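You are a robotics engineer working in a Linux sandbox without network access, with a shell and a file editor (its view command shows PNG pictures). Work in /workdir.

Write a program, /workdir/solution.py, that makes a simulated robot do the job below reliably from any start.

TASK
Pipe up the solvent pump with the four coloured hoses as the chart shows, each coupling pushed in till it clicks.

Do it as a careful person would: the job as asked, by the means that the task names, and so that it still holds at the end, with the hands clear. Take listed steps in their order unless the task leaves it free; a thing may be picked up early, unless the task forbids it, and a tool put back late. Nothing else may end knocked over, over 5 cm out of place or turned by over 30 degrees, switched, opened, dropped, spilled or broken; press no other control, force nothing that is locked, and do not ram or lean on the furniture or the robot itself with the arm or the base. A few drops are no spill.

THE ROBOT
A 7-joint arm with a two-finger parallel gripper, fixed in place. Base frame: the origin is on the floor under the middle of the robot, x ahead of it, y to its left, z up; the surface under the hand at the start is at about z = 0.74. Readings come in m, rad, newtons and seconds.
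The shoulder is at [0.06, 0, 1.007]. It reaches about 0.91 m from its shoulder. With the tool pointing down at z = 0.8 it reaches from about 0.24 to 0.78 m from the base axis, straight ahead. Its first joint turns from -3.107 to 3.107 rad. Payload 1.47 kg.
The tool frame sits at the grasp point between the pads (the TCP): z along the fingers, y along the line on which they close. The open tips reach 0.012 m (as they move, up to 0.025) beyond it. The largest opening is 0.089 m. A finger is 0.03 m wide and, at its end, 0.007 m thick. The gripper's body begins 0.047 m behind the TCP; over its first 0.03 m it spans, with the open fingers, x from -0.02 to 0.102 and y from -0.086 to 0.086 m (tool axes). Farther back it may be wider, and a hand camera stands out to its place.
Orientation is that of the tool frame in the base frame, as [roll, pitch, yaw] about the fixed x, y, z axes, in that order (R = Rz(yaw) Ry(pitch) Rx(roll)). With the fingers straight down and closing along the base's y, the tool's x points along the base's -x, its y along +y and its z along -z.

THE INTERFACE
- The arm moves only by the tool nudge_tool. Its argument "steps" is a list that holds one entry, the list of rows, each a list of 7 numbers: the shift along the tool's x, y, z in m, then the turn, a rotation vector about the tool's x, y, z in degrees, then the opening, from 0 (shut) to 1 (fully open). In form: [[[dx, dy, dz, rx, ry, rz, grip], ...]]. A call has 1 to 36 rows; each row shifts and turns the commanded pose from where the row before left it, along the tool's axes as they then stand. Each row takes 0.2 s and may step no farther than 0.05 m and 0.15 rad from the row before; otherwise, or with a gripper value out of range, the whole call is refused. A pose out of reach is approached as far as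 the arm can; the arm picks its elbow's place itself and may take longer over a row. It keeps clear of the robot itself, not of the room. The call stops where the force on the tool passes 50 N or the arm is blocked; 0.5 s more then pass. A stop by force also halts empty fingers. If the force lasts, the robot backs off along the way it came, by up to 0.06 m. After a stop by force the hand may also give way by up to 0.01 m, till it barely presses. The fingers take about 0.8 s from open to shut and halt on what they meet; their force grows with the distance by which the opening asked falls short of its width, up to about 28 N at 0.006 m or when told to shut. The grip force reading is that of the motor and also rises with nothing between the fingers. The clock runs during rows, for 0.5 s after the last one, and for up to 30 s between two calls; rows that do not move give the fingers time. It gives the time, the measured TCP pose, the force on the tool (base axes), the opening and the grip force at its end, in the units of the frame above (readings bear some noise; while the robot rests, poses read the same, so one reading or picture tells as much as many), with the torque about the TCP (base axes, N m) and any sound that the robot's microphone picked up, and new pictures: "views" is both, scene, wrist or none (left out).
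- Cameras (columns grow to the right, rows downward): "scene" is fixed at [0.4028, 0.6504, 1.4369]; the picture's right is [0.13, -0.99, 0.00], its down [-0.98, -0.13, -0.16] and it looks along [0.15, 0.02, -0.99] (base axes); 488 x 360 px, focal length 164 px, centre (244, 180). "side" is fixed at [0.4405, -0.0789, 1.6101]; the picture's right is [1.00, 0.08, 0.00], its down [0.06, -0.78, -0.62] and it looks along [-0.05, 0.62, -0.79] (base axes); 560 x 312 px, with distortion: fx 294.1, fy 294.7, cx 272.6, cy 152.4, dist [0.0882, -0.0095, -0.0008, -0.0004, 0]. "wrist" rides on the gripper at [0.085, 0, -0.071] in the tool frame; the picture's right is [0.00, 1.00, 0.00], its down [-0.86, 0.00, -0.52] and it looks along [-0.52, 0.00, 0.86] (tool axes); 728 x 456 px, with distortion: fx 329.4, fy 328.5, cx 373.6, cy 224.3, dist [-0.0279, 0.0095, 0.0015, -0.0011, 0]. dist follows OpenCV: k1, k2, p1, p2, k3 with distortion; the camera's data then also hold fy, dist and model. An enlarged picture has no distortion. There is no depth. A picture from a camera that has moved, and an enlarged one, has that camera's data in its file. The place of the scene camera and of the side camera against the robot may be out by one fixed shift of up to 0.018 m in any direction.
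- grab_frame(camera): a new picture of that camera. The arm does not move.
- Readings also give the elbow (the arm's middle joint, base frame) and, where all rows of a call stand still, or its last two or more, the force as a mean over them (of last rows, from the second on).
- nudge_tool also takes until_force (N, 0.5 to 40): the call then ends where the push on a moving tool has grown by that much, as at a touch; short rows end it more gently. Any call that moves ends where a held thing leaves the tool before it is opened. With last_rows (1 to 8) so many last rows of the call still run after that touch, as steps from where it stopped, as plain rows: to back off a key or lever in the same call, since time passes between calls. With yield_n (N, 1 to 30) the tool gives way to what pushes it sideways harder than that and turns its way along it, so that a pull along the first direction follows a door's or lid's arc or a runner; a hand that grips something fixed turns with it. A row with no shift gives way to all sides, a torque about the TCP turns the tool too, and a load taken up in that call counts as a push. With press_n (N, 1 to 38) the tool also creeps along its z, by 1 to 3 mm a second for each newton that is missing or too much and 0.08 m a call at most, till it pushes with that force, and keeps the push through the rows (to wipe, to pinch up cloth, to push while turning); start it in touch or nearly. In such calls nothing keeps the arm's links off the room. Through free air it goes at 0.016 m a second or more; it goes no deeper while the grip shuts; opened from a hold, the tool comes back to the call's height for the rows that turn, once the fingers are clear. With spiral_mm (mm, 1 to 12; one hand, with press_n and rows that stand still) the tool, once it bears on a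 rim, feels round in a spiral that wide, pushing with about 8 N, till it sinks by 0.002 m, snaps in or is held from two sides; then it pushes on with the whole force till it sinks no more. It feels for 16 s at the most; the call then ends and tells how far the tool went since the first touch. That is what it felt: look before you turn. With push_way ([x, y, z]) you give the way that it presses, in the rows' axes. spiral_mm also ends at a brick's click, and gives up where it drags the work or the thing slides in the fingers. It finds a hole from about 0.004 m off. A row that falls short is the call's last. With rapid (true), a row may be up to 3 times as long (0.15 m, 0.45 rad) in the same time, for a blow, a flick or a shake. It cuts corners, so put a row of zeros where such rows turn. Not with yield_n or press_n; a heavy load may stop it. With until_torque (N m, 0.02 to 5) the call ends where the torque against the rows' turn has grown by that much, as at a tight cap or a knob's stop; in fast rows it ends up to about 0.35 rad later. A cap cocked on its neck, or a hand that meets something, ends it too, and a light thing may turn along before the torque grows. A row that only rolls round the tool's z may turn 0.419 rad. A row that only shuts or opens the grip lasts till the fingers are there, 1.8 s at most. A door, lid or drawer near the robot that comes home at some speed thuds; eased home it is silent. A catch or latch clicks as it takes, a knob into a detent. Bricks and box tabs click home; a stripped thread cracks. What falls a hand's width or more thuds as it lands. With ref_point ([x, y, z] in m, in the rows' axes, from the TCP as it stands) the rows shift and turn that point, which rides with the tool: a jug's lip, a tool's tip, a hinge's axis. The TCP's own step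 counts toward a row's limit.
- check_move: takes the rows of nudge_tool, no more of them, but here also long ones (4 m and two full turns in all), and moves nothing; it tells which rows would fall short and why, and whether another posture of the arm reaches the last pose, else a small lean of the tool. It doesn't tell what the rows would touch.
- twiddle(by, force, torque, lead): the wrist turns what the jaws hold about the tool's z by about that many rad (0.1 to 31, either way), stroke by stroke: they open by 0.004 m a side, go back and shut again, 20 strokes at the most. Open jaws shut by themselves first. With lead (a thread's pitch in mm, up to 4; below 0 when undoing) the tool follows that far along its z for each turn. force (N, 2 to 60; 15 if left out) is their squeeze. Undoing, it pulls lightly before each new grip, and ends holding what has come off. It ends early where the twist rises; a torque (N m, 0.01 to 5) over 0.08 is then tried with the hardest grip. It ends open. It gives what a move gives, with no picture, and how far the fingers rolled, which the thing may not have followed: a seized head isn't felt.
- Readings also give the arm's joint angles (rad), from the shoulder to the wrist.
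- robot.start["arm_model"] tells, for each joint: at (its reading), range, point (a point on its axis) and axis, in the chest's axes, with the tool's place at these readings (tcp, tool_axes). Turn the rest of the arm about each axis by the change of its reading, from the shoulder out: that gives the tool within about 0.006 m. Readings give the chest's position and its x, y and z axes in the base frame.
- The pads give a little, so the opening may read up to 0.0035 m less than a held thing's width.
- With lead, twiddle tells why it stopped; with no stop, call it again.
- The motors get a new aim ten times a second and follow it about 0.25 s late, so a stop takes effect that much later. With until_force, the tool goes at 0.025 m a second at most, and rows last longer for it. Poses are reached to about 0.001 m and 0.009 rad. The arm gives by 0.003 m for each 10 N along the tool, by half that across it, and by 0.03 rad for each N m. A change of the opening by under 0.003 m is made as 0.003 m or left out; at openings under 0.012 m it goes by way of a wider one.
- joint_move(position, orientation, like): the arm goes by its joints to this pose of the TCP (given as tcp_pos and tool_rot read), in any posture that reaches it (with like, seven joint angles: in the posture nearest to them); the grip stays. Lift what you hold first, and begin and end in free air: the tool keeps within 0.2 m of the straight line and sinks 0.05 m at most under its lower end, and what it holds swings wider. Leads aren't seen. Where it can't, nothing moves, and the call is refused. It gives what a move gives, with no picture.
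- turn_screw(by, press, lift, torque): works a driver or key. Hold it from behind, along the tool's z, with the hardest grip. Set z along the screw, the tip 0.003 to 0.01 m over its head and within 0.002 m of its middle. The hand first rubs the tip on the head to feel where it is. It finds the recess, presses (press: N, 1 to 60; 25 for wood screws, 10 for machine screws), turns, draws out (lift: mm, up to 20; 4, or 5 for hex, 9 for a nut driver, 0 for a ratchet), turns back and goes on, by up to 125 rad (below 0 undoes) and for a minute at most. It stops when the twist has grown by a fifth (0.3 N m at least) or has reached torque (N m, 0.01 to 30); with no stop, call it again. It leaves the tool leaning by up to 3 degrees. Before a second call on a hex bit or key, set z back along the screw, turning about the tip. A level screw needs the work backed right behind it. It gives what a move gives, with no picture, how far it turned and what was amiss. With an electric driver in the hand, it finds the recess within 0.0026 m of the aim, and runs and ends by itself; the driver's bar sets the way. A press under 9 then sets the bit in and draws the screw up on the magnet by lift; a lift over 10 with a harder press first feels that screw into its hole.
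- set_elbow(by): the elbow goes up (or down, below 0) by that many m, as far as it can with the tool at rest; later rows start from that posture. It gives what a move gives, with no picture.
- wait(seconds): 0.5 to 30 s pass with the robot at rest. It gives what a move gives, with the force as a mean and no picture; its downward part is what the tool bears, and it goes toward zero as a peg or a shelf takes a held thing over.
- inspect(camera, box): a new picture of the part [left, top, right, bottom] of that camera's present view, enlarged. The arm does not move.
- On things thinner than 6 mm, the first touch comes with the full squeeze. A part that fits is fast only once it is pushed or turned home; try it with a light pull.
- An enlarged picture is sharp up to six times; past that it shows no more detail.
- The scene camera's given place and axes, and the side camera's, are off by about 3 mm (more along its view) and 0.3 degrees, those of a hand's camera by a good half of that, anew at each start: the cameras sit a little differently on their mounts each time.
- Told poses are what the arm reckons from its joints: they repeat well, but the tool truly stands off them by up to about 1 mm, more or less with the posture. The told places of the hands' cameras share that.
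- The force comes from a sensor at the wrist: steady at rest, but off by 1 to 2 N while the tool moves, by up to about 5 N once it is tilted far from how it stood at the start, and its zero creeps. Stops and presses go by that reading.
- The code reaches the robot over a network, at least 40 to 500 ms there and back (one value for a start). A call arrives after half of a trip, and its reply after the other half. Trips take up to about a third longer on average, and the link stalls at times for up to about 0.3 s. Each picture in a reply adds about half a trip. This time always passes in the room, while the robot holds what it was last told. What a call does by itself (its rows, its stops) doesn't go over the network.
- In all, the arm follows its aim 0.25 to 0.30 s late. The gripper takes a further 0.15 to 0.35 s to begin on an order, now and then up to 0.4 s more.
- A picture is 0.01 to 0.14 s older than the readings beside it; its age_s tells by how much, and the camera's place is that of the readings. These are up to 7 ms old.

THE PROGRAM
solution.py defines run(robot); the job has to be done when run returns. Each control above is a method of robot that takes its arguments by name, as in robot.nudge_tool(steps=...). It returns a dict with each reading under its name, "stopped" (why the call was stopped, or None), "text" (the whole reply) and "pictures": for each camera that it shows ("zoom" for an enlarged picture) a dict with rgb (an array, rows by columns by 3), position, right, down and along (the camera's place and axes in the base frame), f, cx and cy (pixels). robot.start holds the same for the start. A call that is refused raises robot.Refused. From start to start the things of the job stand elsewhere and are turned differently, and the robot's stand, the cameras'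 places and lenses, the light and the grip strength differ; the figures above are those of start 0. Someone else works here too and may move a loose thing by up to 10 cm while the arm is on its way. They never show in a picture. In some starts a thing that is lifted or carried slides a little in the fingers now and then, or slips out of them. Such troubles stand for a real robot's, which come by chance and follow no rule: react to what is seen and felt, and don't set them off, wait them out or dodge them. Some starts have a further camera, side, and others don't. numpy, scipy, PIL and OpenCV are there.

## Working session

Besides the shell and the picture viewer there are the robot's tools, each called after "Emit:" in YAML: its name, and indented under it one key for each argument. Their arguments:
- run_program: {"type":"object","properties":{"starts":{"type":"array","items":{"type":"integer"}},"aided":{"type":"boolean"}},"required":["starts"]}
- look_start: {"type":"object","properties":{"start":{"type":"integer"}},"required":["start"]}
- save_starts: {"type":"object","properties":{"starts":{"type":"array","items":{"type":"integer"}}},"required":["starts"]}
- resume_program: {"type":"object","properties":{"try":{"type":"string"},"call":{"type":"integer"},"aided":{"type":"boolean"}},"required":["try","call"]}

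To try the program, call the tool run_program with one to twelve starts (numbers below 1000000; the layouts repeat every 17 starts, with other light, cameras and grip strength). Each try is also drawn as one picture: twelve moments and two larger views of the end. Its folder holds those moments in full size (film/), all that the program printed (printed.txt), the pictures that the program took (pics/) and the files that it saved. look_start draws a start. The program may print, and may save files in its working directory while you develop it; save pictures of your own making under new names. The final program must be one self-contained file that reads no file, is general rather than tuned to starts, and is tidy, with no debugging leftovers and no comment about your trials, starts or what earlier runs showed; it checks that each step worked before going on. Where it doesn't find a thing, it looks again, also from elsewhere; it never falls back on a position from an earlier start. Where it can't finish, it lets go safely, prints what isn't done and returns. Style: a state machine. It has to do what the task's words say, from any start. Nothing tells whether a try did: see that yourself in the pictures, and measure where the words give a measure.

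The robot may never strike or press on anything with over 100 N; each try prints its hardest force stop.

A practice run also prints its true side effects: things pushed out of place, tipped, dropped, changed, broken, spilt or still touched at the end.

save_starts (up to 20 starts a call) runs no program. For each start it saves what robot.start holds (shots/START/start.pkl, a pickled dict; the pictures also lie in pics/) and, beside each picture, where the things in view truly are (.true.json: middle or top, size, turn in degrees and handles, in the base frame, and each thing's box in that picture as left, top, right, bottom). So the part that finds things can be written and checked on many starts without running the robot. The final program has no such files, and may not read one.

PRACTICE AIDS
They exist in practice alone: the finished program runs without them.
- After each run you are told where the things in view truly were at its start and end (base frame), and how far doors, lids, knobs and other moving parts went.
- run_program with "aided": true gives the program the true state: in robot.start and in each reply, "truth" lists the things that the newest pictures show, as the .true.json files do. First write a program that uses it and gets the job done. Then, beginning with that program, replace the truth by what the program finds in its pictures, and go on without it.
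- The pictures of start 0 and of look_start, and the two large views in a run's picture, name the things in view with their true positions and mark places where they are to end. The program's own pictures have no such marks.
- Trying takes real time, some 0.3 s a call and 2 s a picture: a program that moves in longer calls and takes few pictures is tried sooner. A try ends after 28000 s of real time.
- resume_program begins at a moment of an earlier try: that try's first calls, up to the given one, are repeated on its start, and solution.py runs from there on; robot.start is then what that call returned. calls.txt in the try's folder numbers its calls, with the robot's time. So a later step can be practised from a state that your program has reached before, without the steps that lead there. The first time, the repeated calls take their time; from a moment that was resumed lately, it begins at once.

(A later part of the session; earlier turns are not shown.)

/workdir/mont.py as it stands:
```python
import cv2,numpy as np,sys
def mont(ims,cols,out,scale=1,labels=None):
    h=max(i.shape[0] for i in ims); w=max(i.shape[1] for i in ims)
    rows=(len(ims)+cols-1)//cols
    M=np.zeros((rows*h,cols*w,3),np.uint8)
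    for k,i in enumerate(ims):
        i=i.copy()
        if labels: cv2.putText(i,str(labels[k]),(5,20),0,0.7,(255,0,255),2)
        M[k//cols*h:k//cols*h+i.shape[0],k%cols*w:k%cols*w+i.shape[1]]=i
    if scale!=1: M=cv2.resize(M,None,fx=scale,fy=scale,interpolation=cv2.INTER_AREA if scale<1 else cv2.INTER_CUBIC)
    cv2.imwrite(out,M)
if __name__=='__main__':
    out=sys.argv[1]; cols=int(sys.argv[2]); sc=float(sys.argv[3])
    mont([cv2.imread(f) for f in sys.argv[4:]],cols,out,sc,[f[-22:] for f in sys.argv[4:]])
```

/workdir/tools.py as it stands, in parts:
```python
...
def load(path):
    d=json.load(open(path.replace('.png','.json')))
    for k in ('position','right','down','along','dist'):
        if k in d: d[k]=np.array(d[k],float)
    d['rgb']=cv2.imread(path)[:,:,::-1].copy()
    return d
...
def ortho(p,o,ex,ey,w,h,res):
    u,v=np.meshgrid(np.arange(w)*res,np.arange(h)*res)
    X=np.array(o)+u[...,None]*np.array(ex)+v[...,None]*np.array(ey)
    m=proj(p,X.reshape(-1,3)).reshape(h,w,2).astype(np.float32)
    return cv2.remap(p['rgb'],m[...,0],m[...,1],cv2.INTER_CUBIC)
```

Emit:
run_program:
  starts: [9,10,15,2,3,6]
  aided: true

```text
start 9: the program ran to its end; ended at 33 s after 16 calls; force stops 0; side effects: none; picture: runs/009_start9/film.png
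truly, at the start (base frame, m): green hose middle [0.372, 0.08, 0.745]; green coupling middle [0.418, 0.174, 0.748], turned -55.0 degrees; green coupling middle [0.476, 0.088, 0.747], turned -56.0 degrees; red hose middle [0.319, 0.074, 0.743]; red coupling middle [0.414, 0.117, 0.747], turned -97.0 degrees; red coupling middle [0.404, 0.014, 0.747], turned -95.0 degrees; blue hose middle [0.356, -0.072, 0.743]; blue coupling middle [0.454, -0.035, 0.747], turned -99.0 degrees; blue coupling middle [0.438, -0.137, 0.747], turned -98.0 degrees; yellow hose middle [0.568, -0.178, 0.805]; yellow coupling middle [0.597, -0.144, 0.75], turned -95.0 degrees; yellow coupling middle [0.578, -0.256, 0.748], turned -94.0 degrees; spares carton middle [0.725, -0.41, 0.975], turned -93.0 degrees; stock jar middle [0.725, -0.41, 1.242], turned -99.0 degrees; spares carton middle [0.725, -0.482, 0.975], turned -90.0 degrees
truly, at the end (base frame, m): green hose middle [0.372, 0.08, 0.745]; green coupling middle [0.418, 0.174, 0.748], turned -55.0 degrees; green coupling middle [0.476, 0.088, 0.747], turned -56.0 degrees; red hose middle [0.319, 0.074, 0.743]; red coupling middle [0.414, 0.117, 0.747], turned -97.0 degrees; red coupling middle [0.404, 0.014, 0.747], turned -95.0 degrees; blue hose middle [0.356, -0.072, 0.743]; blue coupling middle [0.454, -0.035, 0.747], turned -99.0 degrees; blue coupling middle [0.438, -0.137, 0.747], turned -98.0 degrees; yellow hose middle [0.568, -0.178, 0.805]; yellow coupling middle [0.597, -0.144, 0.75], turned -95.0 degrees; yellow coupling middle [0.578, -0.256, 0.748], turned -94.0 degrees; spares carton middle [0.725, -0.41, 0.975], turned -93.0 degrees; spares carton middle [0.725, -0.482, 0.975], turned -90.0 degrees
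posture 0.21890020974689417 [ 0.31 -0.57  0.    2.47 -0.    1.25 -2.84] [ 0.316 -0.572 -0.007  2.466 -0.005  1.248 -2.826] True [0.3565 0.0937 0.9997] [0.35719691 0.09377179 1.        ]
-0.12 0.15 1.0 True [ 0.356 -0.442  0.052  2.368  0.021  1.215 -2.751] 9.1
posture 0.1453130312396973 [ 1.76  1.19 -2.3   2.42  0.78  1.7   2.28] [ 1.733  1.223 -2.293  2.416  0.794  1.731  2.264] True [ 0.357  -0.0107  1.    ] [ 0.35718644 -0.01122821  1.        ]
-0.12 0.0 1.0 True [ 2.066  1.784 -2.391  3.011  1.429  1.401  2.206] 20.3
-0.12 -0.15 1.0 True [ 1.295  0.955 -2.164  2.278  0.75   1.545  1.974] 22.5
0.0 -0.15 0.98 True [ 0.777  0.89  -1.597  1.653  0.66   1.733  2.251] 24.1
-0.02 0.18 0.98 True [ 1.56   1.026 -1.801  1.801  0.915  1.829  2.801] 26.9
-0.08 0.2 0.85 True [ 1.972  1.272 -1.74   2.339  1.241  1.48   2.759] 28.8
-0.08 0.0 0.85 True [ 1.621  1.159 -1.792  2.503  1.154  1.37   2.25 ] 30.8
-0.08 -0.2 0.85 True [ 0.951  1.012 -1.662  2.314  1.093  1.267  1.822] 32.8

start 10: the program ran to its end; ended at 55 s after 23 calls; force stops 0; side effects: none; picture: runs/009_start10/film.png
truly, at the start (base frame, m): green hose middle [0.587, 0.277, 0.743]; green coupling middle [0.657, 0.35, 0.747], turned -88.0 degrees; green coupling middle [0.689, 0.218, 0.747], turned -92.0 degrees; red hose middle [0.425, 0.082, 0.745]; red coupling middle [0.466, 0.169, 0.747], turned -57.0 degrees; red coupling middle [0.52, 0.113, 0.748], turned -43.0 degrees; blue hose middle [0.454, 0.091, 0.743]; blue coupling middle [0.546, 0.138, 0.747], turned -95.0 degrees; blue coupling middle [0.542, 0.026, 0.747], turned -98.0 degrees; yellow hose middle [0.47, -0.035, 0.743]; yellow coupling middle [0.577, -0.028, 0.747], turned -113.0 degrees; yellow coupling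 middle [0.527, -0.12, 0.747], turned -114.0 degrees
truly, at the end (base frame, m): green hose middle [0.587, 0.277, 0.743]; green coupling middle [0.657, 0.35, 0.747], turned -88.0 degrees; green coupling middle [0.689, 0.218, 0.747], turned -92.0 degrees; red hose middle [0.425, 0.082, 0.745]; red coupling middle [0.466, 0.169, 0.747], turned -57.0 degrees; red coupling middle [0.52, 0.113, 0.748], turned -43.0 degrees; blue hose middle [0.454, 0.091, 0.743]; blue coupling middle [0.546, 0.138, 0.747], turned -95.0 degrees; blue coupling middle [0.542, 0.026, 0.747], turned -98.0 degrees; yellow hose middle [0.47, -0.035, 0.743]; yellow coupling middle [0.577, -0.028, 0.747], turned -113.0 degrees; yellow coupling middle [0.527, -0.12, 0.747], turned -114.0 degrees; spares carton middle [0.825, -0.36, 0.975], turned -93.0 degrees; spares carton middle [0.825, -0.432, 0.975], turned -90.0 degrees
-0.12 0.15 1.0 True [ 0.623 -0.047 -0.195  1.995 -0.009  1.192 -2.71 ] 1.7
-0.12 0.0 1.0 True [ 0.176 -0.585 -0.183  2.82  -0.717  0.124 -2.482] 4.9
posture 0.3881523885829097 [-1.28 -0.45  0.96  2.17  0.38  1.26  2.65] [-1.253 -0.435  0.948  2.176  0.367  1.25   2.669] True [ 0.4608 -0.0641  0.9998] [ 0.46065711 -0.06467145  1.        ]
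-0.12 -0.15 1.0 True [-1.391 -0.281  1.031  2.084  0.255  1.216  2.672] 15.8
posture 0.3691312079732274 [ 1.64  0.62 -2.02  2.2   0.58  1.29  2.5 ] [ 1.604  0.674 -2.009  2.199  0.623  1.319  2.463] True [ 0.4606 -0.0646  0.9807] [ 0.46065711 -0.06467145  0.98      ]
0.0 -0.15 0.98 True [ 0.45   0.833 -1.119  1.168  0.574  1.801  2.594] 26.3
posture 0.2672375452088729 [ 0.39 -0.13  0.    2.14  0.    1.13 -2.75] [ 0.408 -0.134 -0.01   2.15  -0.005  1.121 -2.742] True [0.4591 0.1664 0.9798] [0.46019366 0.16632808 0.98      ]
-0.02 0.18 0.98 True [ 0.374  0.504 -0.007  1.295  0.075  1.536 -2.789] 37.4
-0.08 0.2 0.85 True [ 0.454  0.309  0.026  1.998  0.     0.843 -2.665] 40.1
posture 0.27114339326455283 [ 1.91  0.63 -2.03  2.21  0.58  1.3   2.75] [ 1.868  0.688 -2.018  2.208  0.634  1.328  2.709] True [0.4604 0.0404 0.9801] [0.46044645 0.04032834 0.98      ]
-0.08 0.0 0.85 True [ 1.379  0.634 -1.396  2.183  0.771  0.995  2.676] 52.3
-0.08 -0.2 0.85 True [ 0.826  0.627 -1.279  2.084  0.733  0.997  2.29 ] 54.5

start 15: the program crashed; ended at 23 s after 12 calls; force stops 0; side effects: none; picture: runs/009_start15/film.png
truly, at the start (base frame, m): green hose middle [0.626, 0.367, 0.743]; green coupling middle [0.717, 0.418, 0.747], turned -90.0 degrees; red hose middle [0.517, 0.302, 0.743]; red coupling middle [0.602, 0.363, 0.748], turned -85.0 degrees; red coupling middle [0.613, 0.258, 0.747], turned -85.0 degrees; blue hose middle [0.511, 0.065, 0.743]; blue coupling middle [0.58, 0.14, 0.747], turned -71.0 degrees; blue coupling middle [0.614, 0.049, 0.747], turned -71.0 degrees; yellow hose middle [0.522, -0.045, 0.743]; yellow coupling middle [0.625, -0.016, 0.747], turned -104.0 degrees; yellow coupling middle [0.595, -0.118, 0.747], turned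 -103.0 degrees
truly, at the end (base frame, m): green hose middle [0.626, 0.367, 0.743]; green coupling middle [0.717, 0.418, 0.747], turned -90.0 degrees; green coupling middle [0.717, 0.315, 0.747], turned -90.0 degrees; red hose middle [0.517, 0.302, 0.743]; red coupling middle [0.602, 0.363, 0.748], turned -85.0 degrees; red coupling middle [0.613, 0.258, 0.747], turned -85.0 degrees; blue hose middle [0.511, 0.065, 0.743]; blue coupling middle [0.58, 0.14, 0.747], turned -71.0 degrees; blue coupling middle [0.614, 0.049, 0.747], turned -71.0 degrees; yellow hose middle [0.522, -0.045, 0.743]; yellow coupling middle [0.625, -0.016, 0.747], turned -104.0 degrees; yellow coupling middle [0.595, -0.118, 0.747], turned -103.0 degrees; spares carton middle [0.875, -0.26, 0.975], turned -93.0 degrees; spares carton middle [0.875, -0.332, 0.975], turned -90.0 degrees; stock jar middle [0.875, -0.26, 1.242], turned -99.0 degrees
posture 0.4052423985999556 [ 0.49  0.13  0.    1.78 -0.    1.22 -2.65] [ 0.387  0.134  0.112  1.784 -0.014  1.227 -2.634] True [0.5137 0.2435 0.9997] [0.51410865 0.24378662 1.        ]
-0.12 0.15 1.0 True [ 0.506  0.272  0.051  1.604 -0.016  1.265 -2.585] 8.7
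-0.12 0.0 1.0 True [ 0.169 -0.284  0.07   2.532 -0.981  0.183 -1.995] 11.1
posture 0.2780653770168344 [ 1.63  0.56 -1.81  1.99  0.56  1.34  2.78] [ 1.609  0.599 -1.813  1.986  0.595  1.36   2.749] True [0.514  0.0344 1.0004] [0.51409782 0.03378662 1.        ]
-0.12 -0.15 1.0 True [ 1.414  0.545 -1.702  1.92   0.56   1.34   2.688] 20.0
0.0 -0.15 0.98 True [ 0.339  0.984 -1.     0.735  0.7    1.967  2.85 ] 21.6
Traceback (most recent call last):
  File "solution.py", line 277, in run
    go(-0.02,0.18,0.98,0,-0.2)
    ~~^^^^^^^^^^^^^^^^^^^^^^^^
  File "solution.py", line 268, in go
    ok=a.change_posture(q); print('posture',m,q.round(2),a.joints,ok,a.position,ph)
  File "solution.py", line 176, in change_posture
    count = int(np.abs(joints - start)[:6].max() / 1.2) + 1
                       ~~~~~~~^~~~~~~
TypeError: unsupported operand type(s) for -: 'NoneType' and 'float'

start 2: the program ran to its end; ended at 51 s after 22 calls; force stops 0; side effects: none; picture: runs/009_start2/film.png
truly, at the start (base frame, m): green hose middle [0.48, 0.303, 0.743]; green coupling middle [0.585, 0.299, 0.747], turned -122.0 degrees; green coupling middle [0.53, 0.211, 0.747], turned -122.0 degrees; red hose middle [0.422, 0.121, 0.743]; red coupling middle [0.527, 0.126, 0.747], turned -119.0 degrees; red coupling middle [0.472, 0.023, 0.747], turned -125.0 degrees; blue hose middle [0.423, 0.02, 0.745]; blue coupling middle [0.506, 0.085, 0.748], turned -81.0 degrees; blue coupling middle [0.521, -0.02, 0.747], turned -82.0 degrees; yellow hose middle [0.405, -0.175, 0.743]; yellow coupling middle [0.46, -0.085, 0.747], turned -61.0 degrees; yellow coupling middle [0.51, -0.177, 0.747], turned -61.0 degrees
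truly, at the end (base frame, m): green hose middle [0.48, 0.303, 0.743]; green coupling middle [0.585, 0.299, 0.747], turned -122.0 degrees; green coupling middle [0.53, 0.211, 0.747], turned -122.0 degrees; red hose middle [0.422, 0.121, 0.743]; red coupling middle [0.527, 0.126, 0.747], turned -119.0 degrees; red coupling middle [0.472, 0.023, 0.747], turned -125.0 degrees; blue hose middle [0.423, 0.02, 0.745]; blue coupling middle [0.506, 0.085, 0.748], turned -81.0 degrees; blue coupling middle [0.521, -0.02, 0.747], turned -82.0 degrees; yellow hose middle [0.405, -0.175, 0.743]; yellow coupling middle [0.46, -0.085, 0.747], turned -61.0 degrees; yellow coupling middle [0.51, -0.177, 0.747], turned -61.0 degrees; spares carton middle [0.775, -0.41, 0.975], turned -93.0 degrees; spares carton middle [0.775, -0.482, 0.975], turned -90.0 degrees
posture 0.5595425717135889 [ 1.22 -0.58 -0.79  2.31 -0.42  1.3  -2.49] [ 1.196 -0.569 -0.77   2.309 -0.4    1.288 -2.515] True [0.4087 0.0949 0.9998] [0.40883512 0.09478126 1.        ]
-0.12 0.15 1.0 True [ 1.285 -0.408 -0.803  2.213 -0.311  1.234 -2.506] 10.5
-0.12 0.0 1.0 True [ 0.618 -1.103 -0.745  2.902 -1.264  0.616 -2.327] 13.2
posture 0.2306011472308347 [-0.32 -0.37  0.    2.31  0.    1.2   2.82] [-0.333 -0.367  0.014  2.311  0.003  1.199  2.819] True [ 0.4086 -0.1151  1.0003] [ 0.40853998 -0.11521853  1.        ]
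-0.12 -0.15 1.0 True [-0.37  -0.243 -0.038  2.199 -0.009  1.189  2.745] 23.2
0.0 -0.15 0.98 True [-0.295  0.396  0.019  1.456 -0.087  1.585  2.88 ] 25.1
posture 0.2144691016472624 [ 0.32 -0.35  0.    2.36  0.    1.14 -2.82] [ 0.342 -0.354 -0.021  2.358 -0.009  1.136 -2.812] True [0.4088 0.1154 0.9798] [0.40886464 0.11578124 0.98      ]
-0.02 0.18 0.98 True [ 0.342  0.246 -0.028  1.67   0.07   1.415 -2.841] 35.5
-0.08 0.2 0.85 True [ 0.407  0.106  0.028  2.274  0.     0.761 -2.709] 37.5
posture 0.4441544540513167 [ 1.95  0.78 -2.22  2.37  0.61  1.36  2.56] [ 1.895  0.841 -2.192  2.363  0.661  1.396  2.512] True [ 0.4087 -0.0101  0.9804] [ 0.40868755 -0.01021863  0.98      ]
-0.08 0.0 0.85 True [ 1.525  0.667 -1.616  2.372  0.826  0.998  2.508] 48.9
-0.08 -0.2 0.85 True [ 0.815  0.586 -1.379  2.197  0.723  0.965  2.149] 50.9

start 3: the program ran to its end; ended at 26 s after 15 calls; force stops 0; side effects: none; picture: runs/009_start3/film.png
truly, at the start (base frame, m): green hose middle [0.477, 0.494, 0.743]; green coupling middle [0.581, 0.484, 0.747], turned -125.0 degrees; green coupling middle [0.521, 0.4, 0.747], turned -125.0 degrees; red hose middle [0.399, 0.17, 0.743]; red coupling middle [0.489, 0.224, 0.747], turned -89.0 degrees; red coupling middle [0.492, 0.12, 0.747], turned -88.0 degrees; blue hose middle [0.415, 0.055, 0.743]; blue coupling middle [0.517, 0.078, 0.747], turned -107.0 degrees; blue coupling middle [0.487, -0.021, 0.747], turned -107.0 degrees; yellow hose middle [0.407, -0.024, 0.745]; yellow coupling middle [0.495, 0.032, 0.747], turned -88.0 degrees; yellow coupling middle [0.501, -0.072, 0.747], turned -88.0 degrees
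truly, at the end (base frame, m): green hose middle [0.477, 0.494, 0.743]; green coupling middle [0.581, 0.484, 0.747], turned -125.0 degrees; green coupling middle [0.521, 0.4, 0.747], turned -125.0 degrees; red hose middle [0.399, 0.17, 0.743]; red coupling middle [0.489, 0.224, 0.747], turned -89.0 degrees; red coupling middle [0.492, 0.12, 0.747], turned -88.0 degrees; blue hose middle [0.415, 0.055, 0.743]; blue coupling middle [0.517, 0.078, 0.747], turned -107.0 degrees; blue coupling middle [0.487, -0.021, 0.747], turned -107.0 degrees; yellow hose middle [0.407, -0.024, 0.745]; yellow coupling middle [0.495, 0.032, 0.747], turned -88.0 degrees; yellow coupling middle [0.501, -0.072, 0.747], turned -88.0 degrees; spares carton middle [0.775, -0.21, 0.975], turned -93.0 degrees; spares carton middle [0.775, -0.282, 0.975], turned -90.0 degrees
-0.12 0.15 1.0 True [ 0.894  0.082 -0.15   1.848  0.014  1.213 -2.405] 2.5
-0.12 0.0 1.0 True [ 0.614 -0.578 -0.031  2.719 -1.007  0.506 -1.777] 5.6
-0.12 -0.15 1.0 True [ 0.88  -0.463 -0.654  2.29  -0.293  1.244 -2.773] 7.8
posture 0.3381901768956084 [-1.72  0.76  2.19  2.34 -0.61  1.35 -2.36] [-1.752  0.726  2.213  2.349 -0.581  1.325 -2.379] True [0.4074 0.086  0.9805] [0.40740363 0.08554865 0.98      ]
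0.0 -0.15 0.98 True [-0.841  0.646  1.253  1.55  -0.487  1.669 -2.686] 16.8
-0.02 0.18 0.98 True [ 0.047  0.838  1.061  1.124 -0.541  1.653 -2.187] 19.7
-0.08 0.2 0.85 True [-0.098  0.75   1.07   1.765 -0.738  1.091 -1.911] 21.5
-0.08 0.0 0.85 True [-0.885  0.517  1.388  2.241 -0.656  0.916 -2.227] 24.2
-0.08 -0.2 0.85 True [-1.587  0.604  1.614  2.381 -0.763  0.955 -2.601] 26.1

start 6: the program crashed; ended at 15 s after 8 calls; force stops 0; side effects: none; picture: runs/009_start6/film.png
truly, at the start (base frame, m): green hose middle [0.569, 0.282, 0.743]; green coupling middle [0.67, 0.309, 0.747], turned -105.0 degrees; green coupling middle [0.643, 0.208, 0.747], turned -105.0 degrees; red hose middle [0.573, -0.025, 0.743]; red coupling middle [0.676, 0.019, 0.747], turned -93.0 degrees; red coupling middle [0.648, -0.093, 0.747], turned -99.0 degrees; blue hose middle [0.571, -0.006, 0.745]; blue coupling middle [0.624, 0.074, 0.747], turned -68.0 degrees; blue coupling middle [0.677, 0.0, 0.747], turned -60.0 degrees; yellow hose middle [0.572, -0.313, 0.743]; yellow coupling middle [0.62, -0.22, 0.747], turned -57.0 degrees; yellow coupling middle [0.676, -0.307, 0.747], turned -57.0 degrees
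truly, at the end (base frame, m): green hose middle [0.569, 0.282, 0.743]; green coupling middle [0.67, 0.309, 0.747], turned -105.0 degrees; green coupling middle [0.643, 0.208, 0.747], turned -105.0 degrees; red hose middle [0.573, -0.025, 0.743]; red coupling middle [0.676, 0.019, 0.747], turned -93.0 degrees; red coupling middle [0.648, -0.093, 0.747], turned -99.0 degrees; blue hose middle [0.571, -0.006, 0.745]; blue coupling middle [0.624, 0.074, 0.747], turned -68.0 degrees; blue coupling middle [0.677, 0.0, 0.747], turned -60.0 degrees; yellow hose middle [0.572, -0.313, 0.743]; yellow coupling middle [0.62, -0.22, 0.747], turned -57.0 degrees; yellow coupling middle [0.676, -0.307, 0.747], turned -57.0 degrees; spares carton middle [0.925, -0.41, 0.975], turned -93.0 degrees
-0.12 0.15 1.0 True [ 0.789  0.271 -0.595  1.655  0.159  1.272 -2.972] 1.9
-0.12 0.0 1.0 True [ 0.475 -0.216 -0.583  2.508 -0.724  0.026 -2.564] 4.2
posture 0.2806079783807576 [ 0.76  0.24 -1.08  1.8   0.22  1.24  2.77] [ 0.733  0.223 -1.042  1.796  0.202  1.239  2.784] True [ 0.5597 -0.1097  1.0002] [ 0.55979324 -0.10946324  1.        ]
-0.12 -0.15 1.0 True [ 0.552  0.374 -1.002  1.656  0.325  1.295  2.635] 13.7
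Traceback (most recent call last):
  File "solution.py", line 275, in run
    go(0.0,-0.15,0.98,0,-0.3)
    ~~^^^^^^^^^^^^^^^^^^^^^^^
  File "solution.py", line 268, in go
    ok=a.change_posture(q); print('posture',m,q.round(2),a.joints,ok,a.position,ph)
  File "solution.py", line 176, in change_posture
    count = int(np.abs(joints - start)[:6].max() / 1.2) + 1
                       ~~~~~~~^~~~~~~
TypeError: unsupported operand type(s) for -: 'NoneType' and 'float'
```

```bash
cd /workdir; ls runs/009_start9/pics/*.png | xargs -n1 basename | tr '\n' ' '; cd runs/009_start9/pics; python3 ../../../mont.py ../../../v/a.png 2 1 $(ls *.png | grep -v 000_ | head -8); cd ../../009_start10/pics;  python3 ../../../mont.py ../../../v/b.png 2 1 $(ls *.png | grep -v 000_ | sed -n '1,2p;5,10p')
```

```text
000_scene.png 000_side.png 000_wrist.png 004_wrist.png 005_zoom.png 010_wrist.png 012_wrist.png 013_wrist.png 014_zoom.png 015_wrist.png 017_zoom.png 018_wrist.png 019_wrist.png 020_wrist.png 
```

View /workdir/v/a.png

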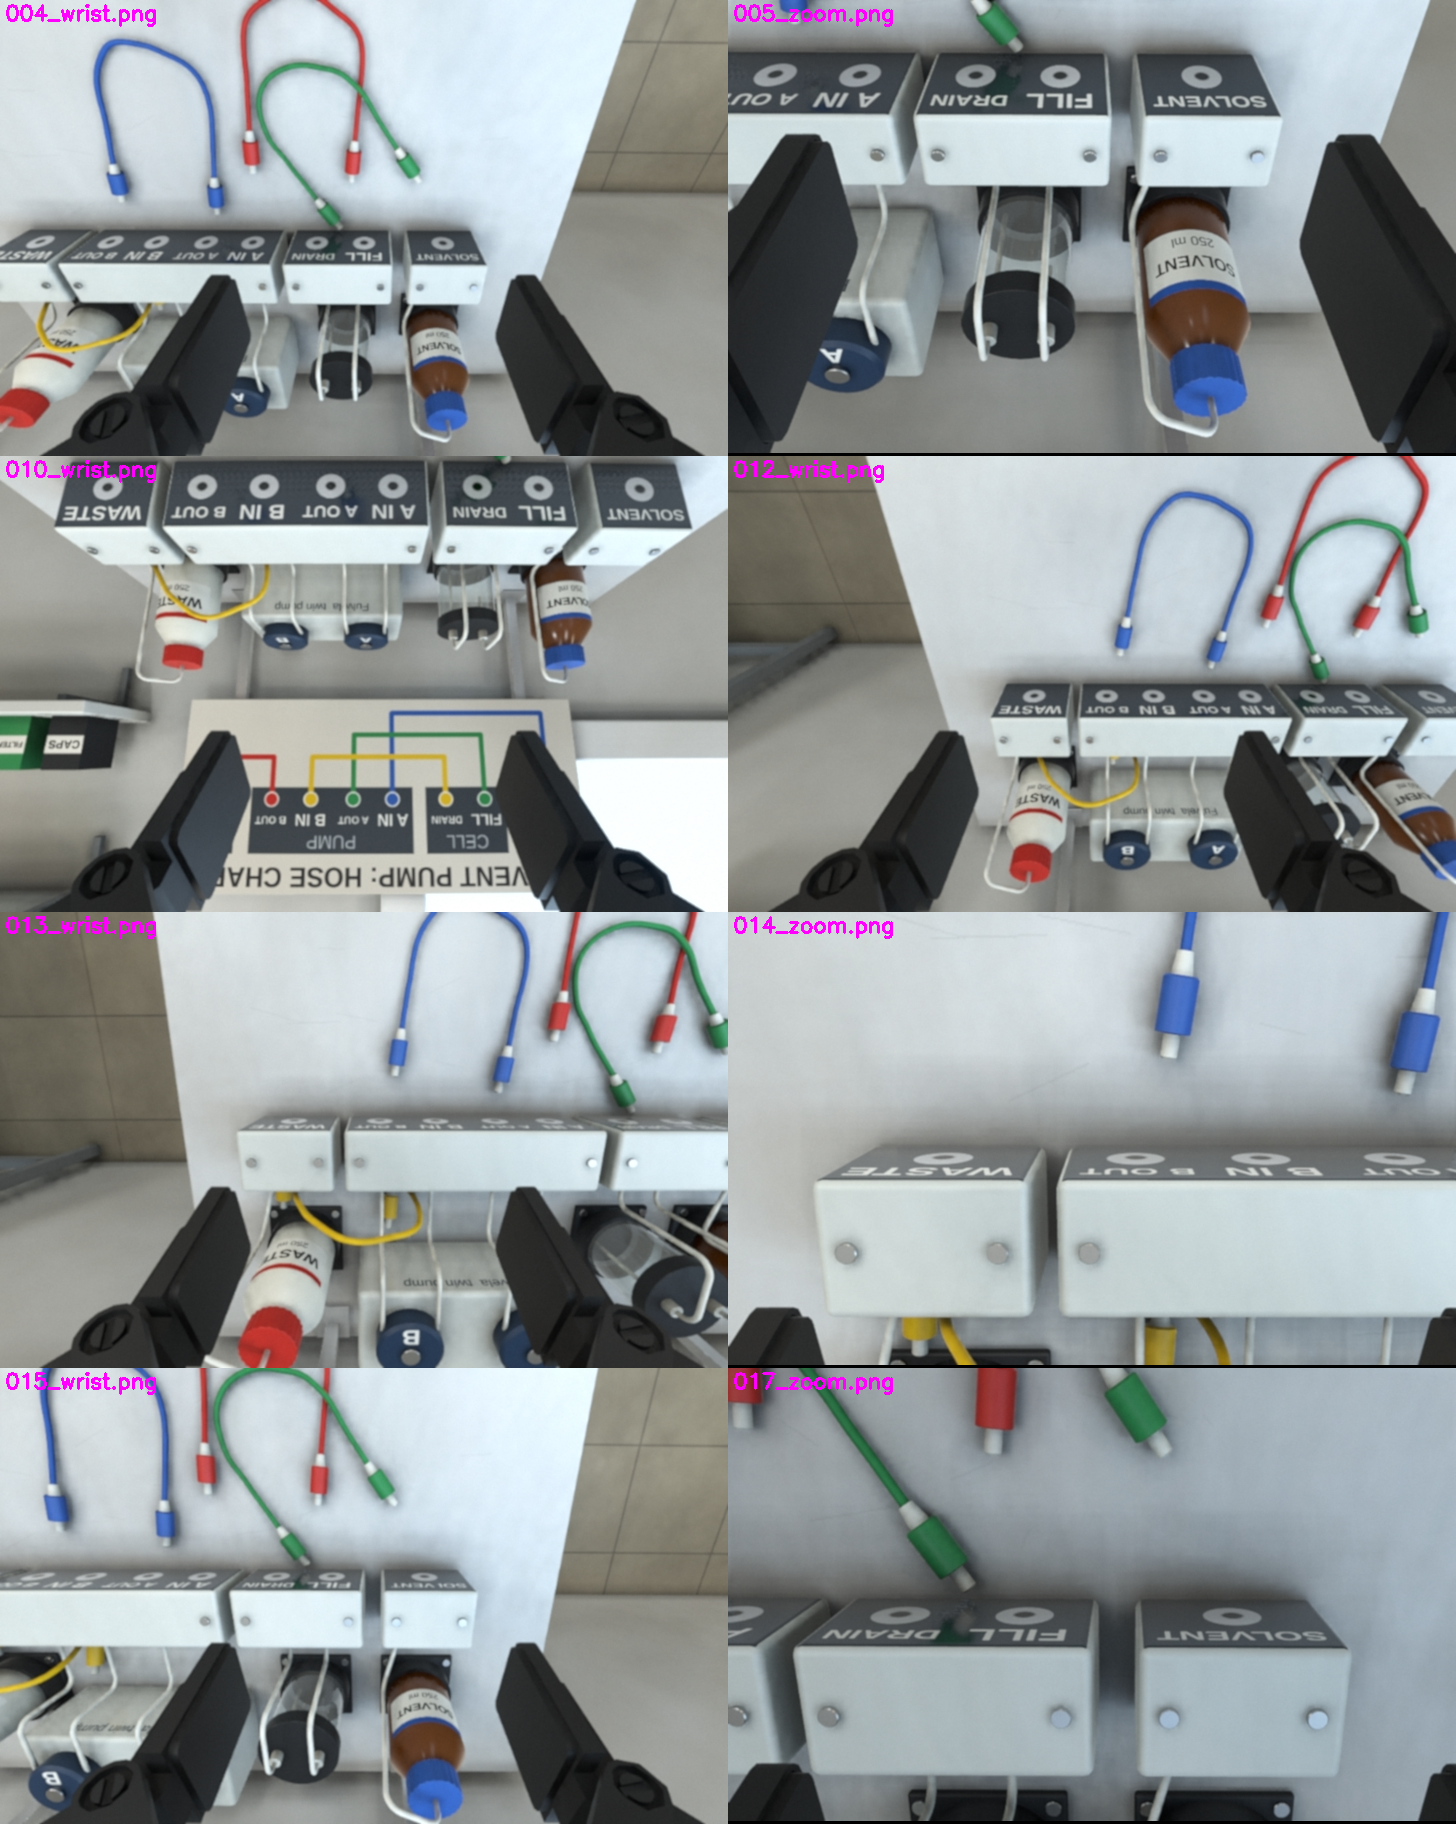

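View /workdir/v/b.png

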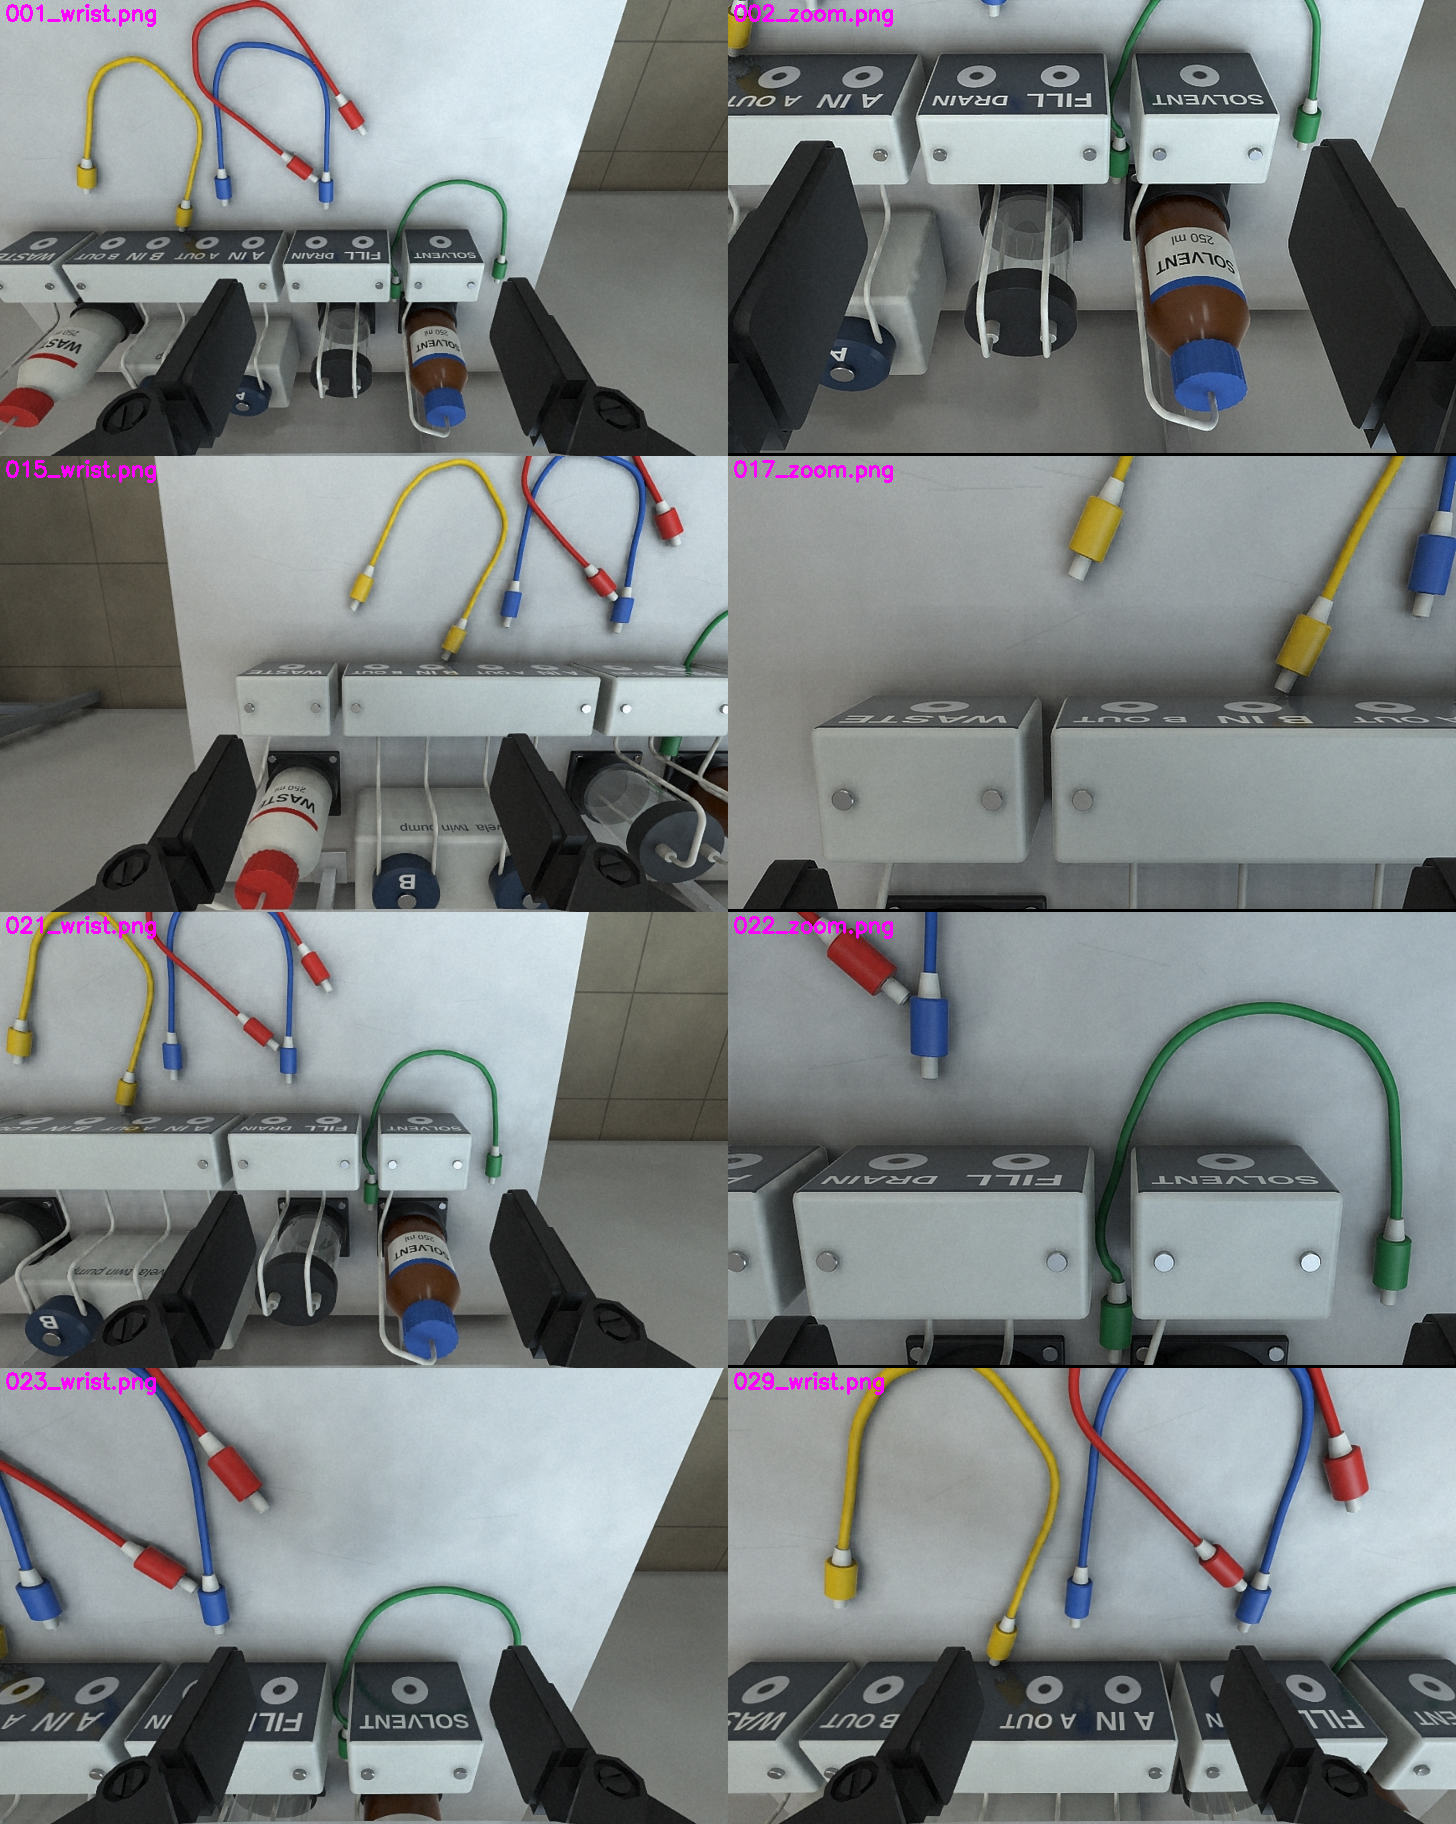

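```bash
cd /workdir; cat > t2.py <<'E'
from tools import *
ims=[]
for f,c,yaw in [('runs/009_start10/pics/017_zoom.png',(0.527,-0.12),-114),('runs/009_start10/pics/022_zoom.png',(0.546,0.138),-95),('runs/009_start10/pics/022_zoom.png',(0.657,0.35),-88),('runs/009_start9/pics/014_zoom.png',(0.438,-0.137),-98)]:
    p=load(f); h=np.radians(yaw+90); d=np.array([np.cos(h),np.sin(h),0]); l=np.array([-d[1],d[0],0])
    c=np.r_[c,0.7475]
    print((p['position']-c)@d,(p['position']-c)@l,(p['position']-c)[2])
    im=ortho(p,c-0.04*d+0.015*l,d,-l,1400,600,0.00005)
    for k in range(0,1400,100): cv2.line(im,(k,0),(k,40),(0,0,0),1); cv2.putText(im,str(k//20-40),(k+2,55),0,0.5,(0,0,0),1)
    for k in range(0,600,100): cv2.line(im,(0,k),(40,k),(0,0,0),1)
    ims.append(im[60:540] if ims else im)
cv2.imwrite('v/a.png',np.vstack(ims)[:,:,::-1])
E
python3 t2.py
```

```text
0.008813624522002675 0.014870441243794788 0.32299999999999995
-0.04099124391760305 0.07842581158067523 0.31779999999999986
-0.1494590743381048 -0.1251601977387255 0.31779999999999986
0.003084825932707095 -0.02410526600070817 0.32399999999999984
```

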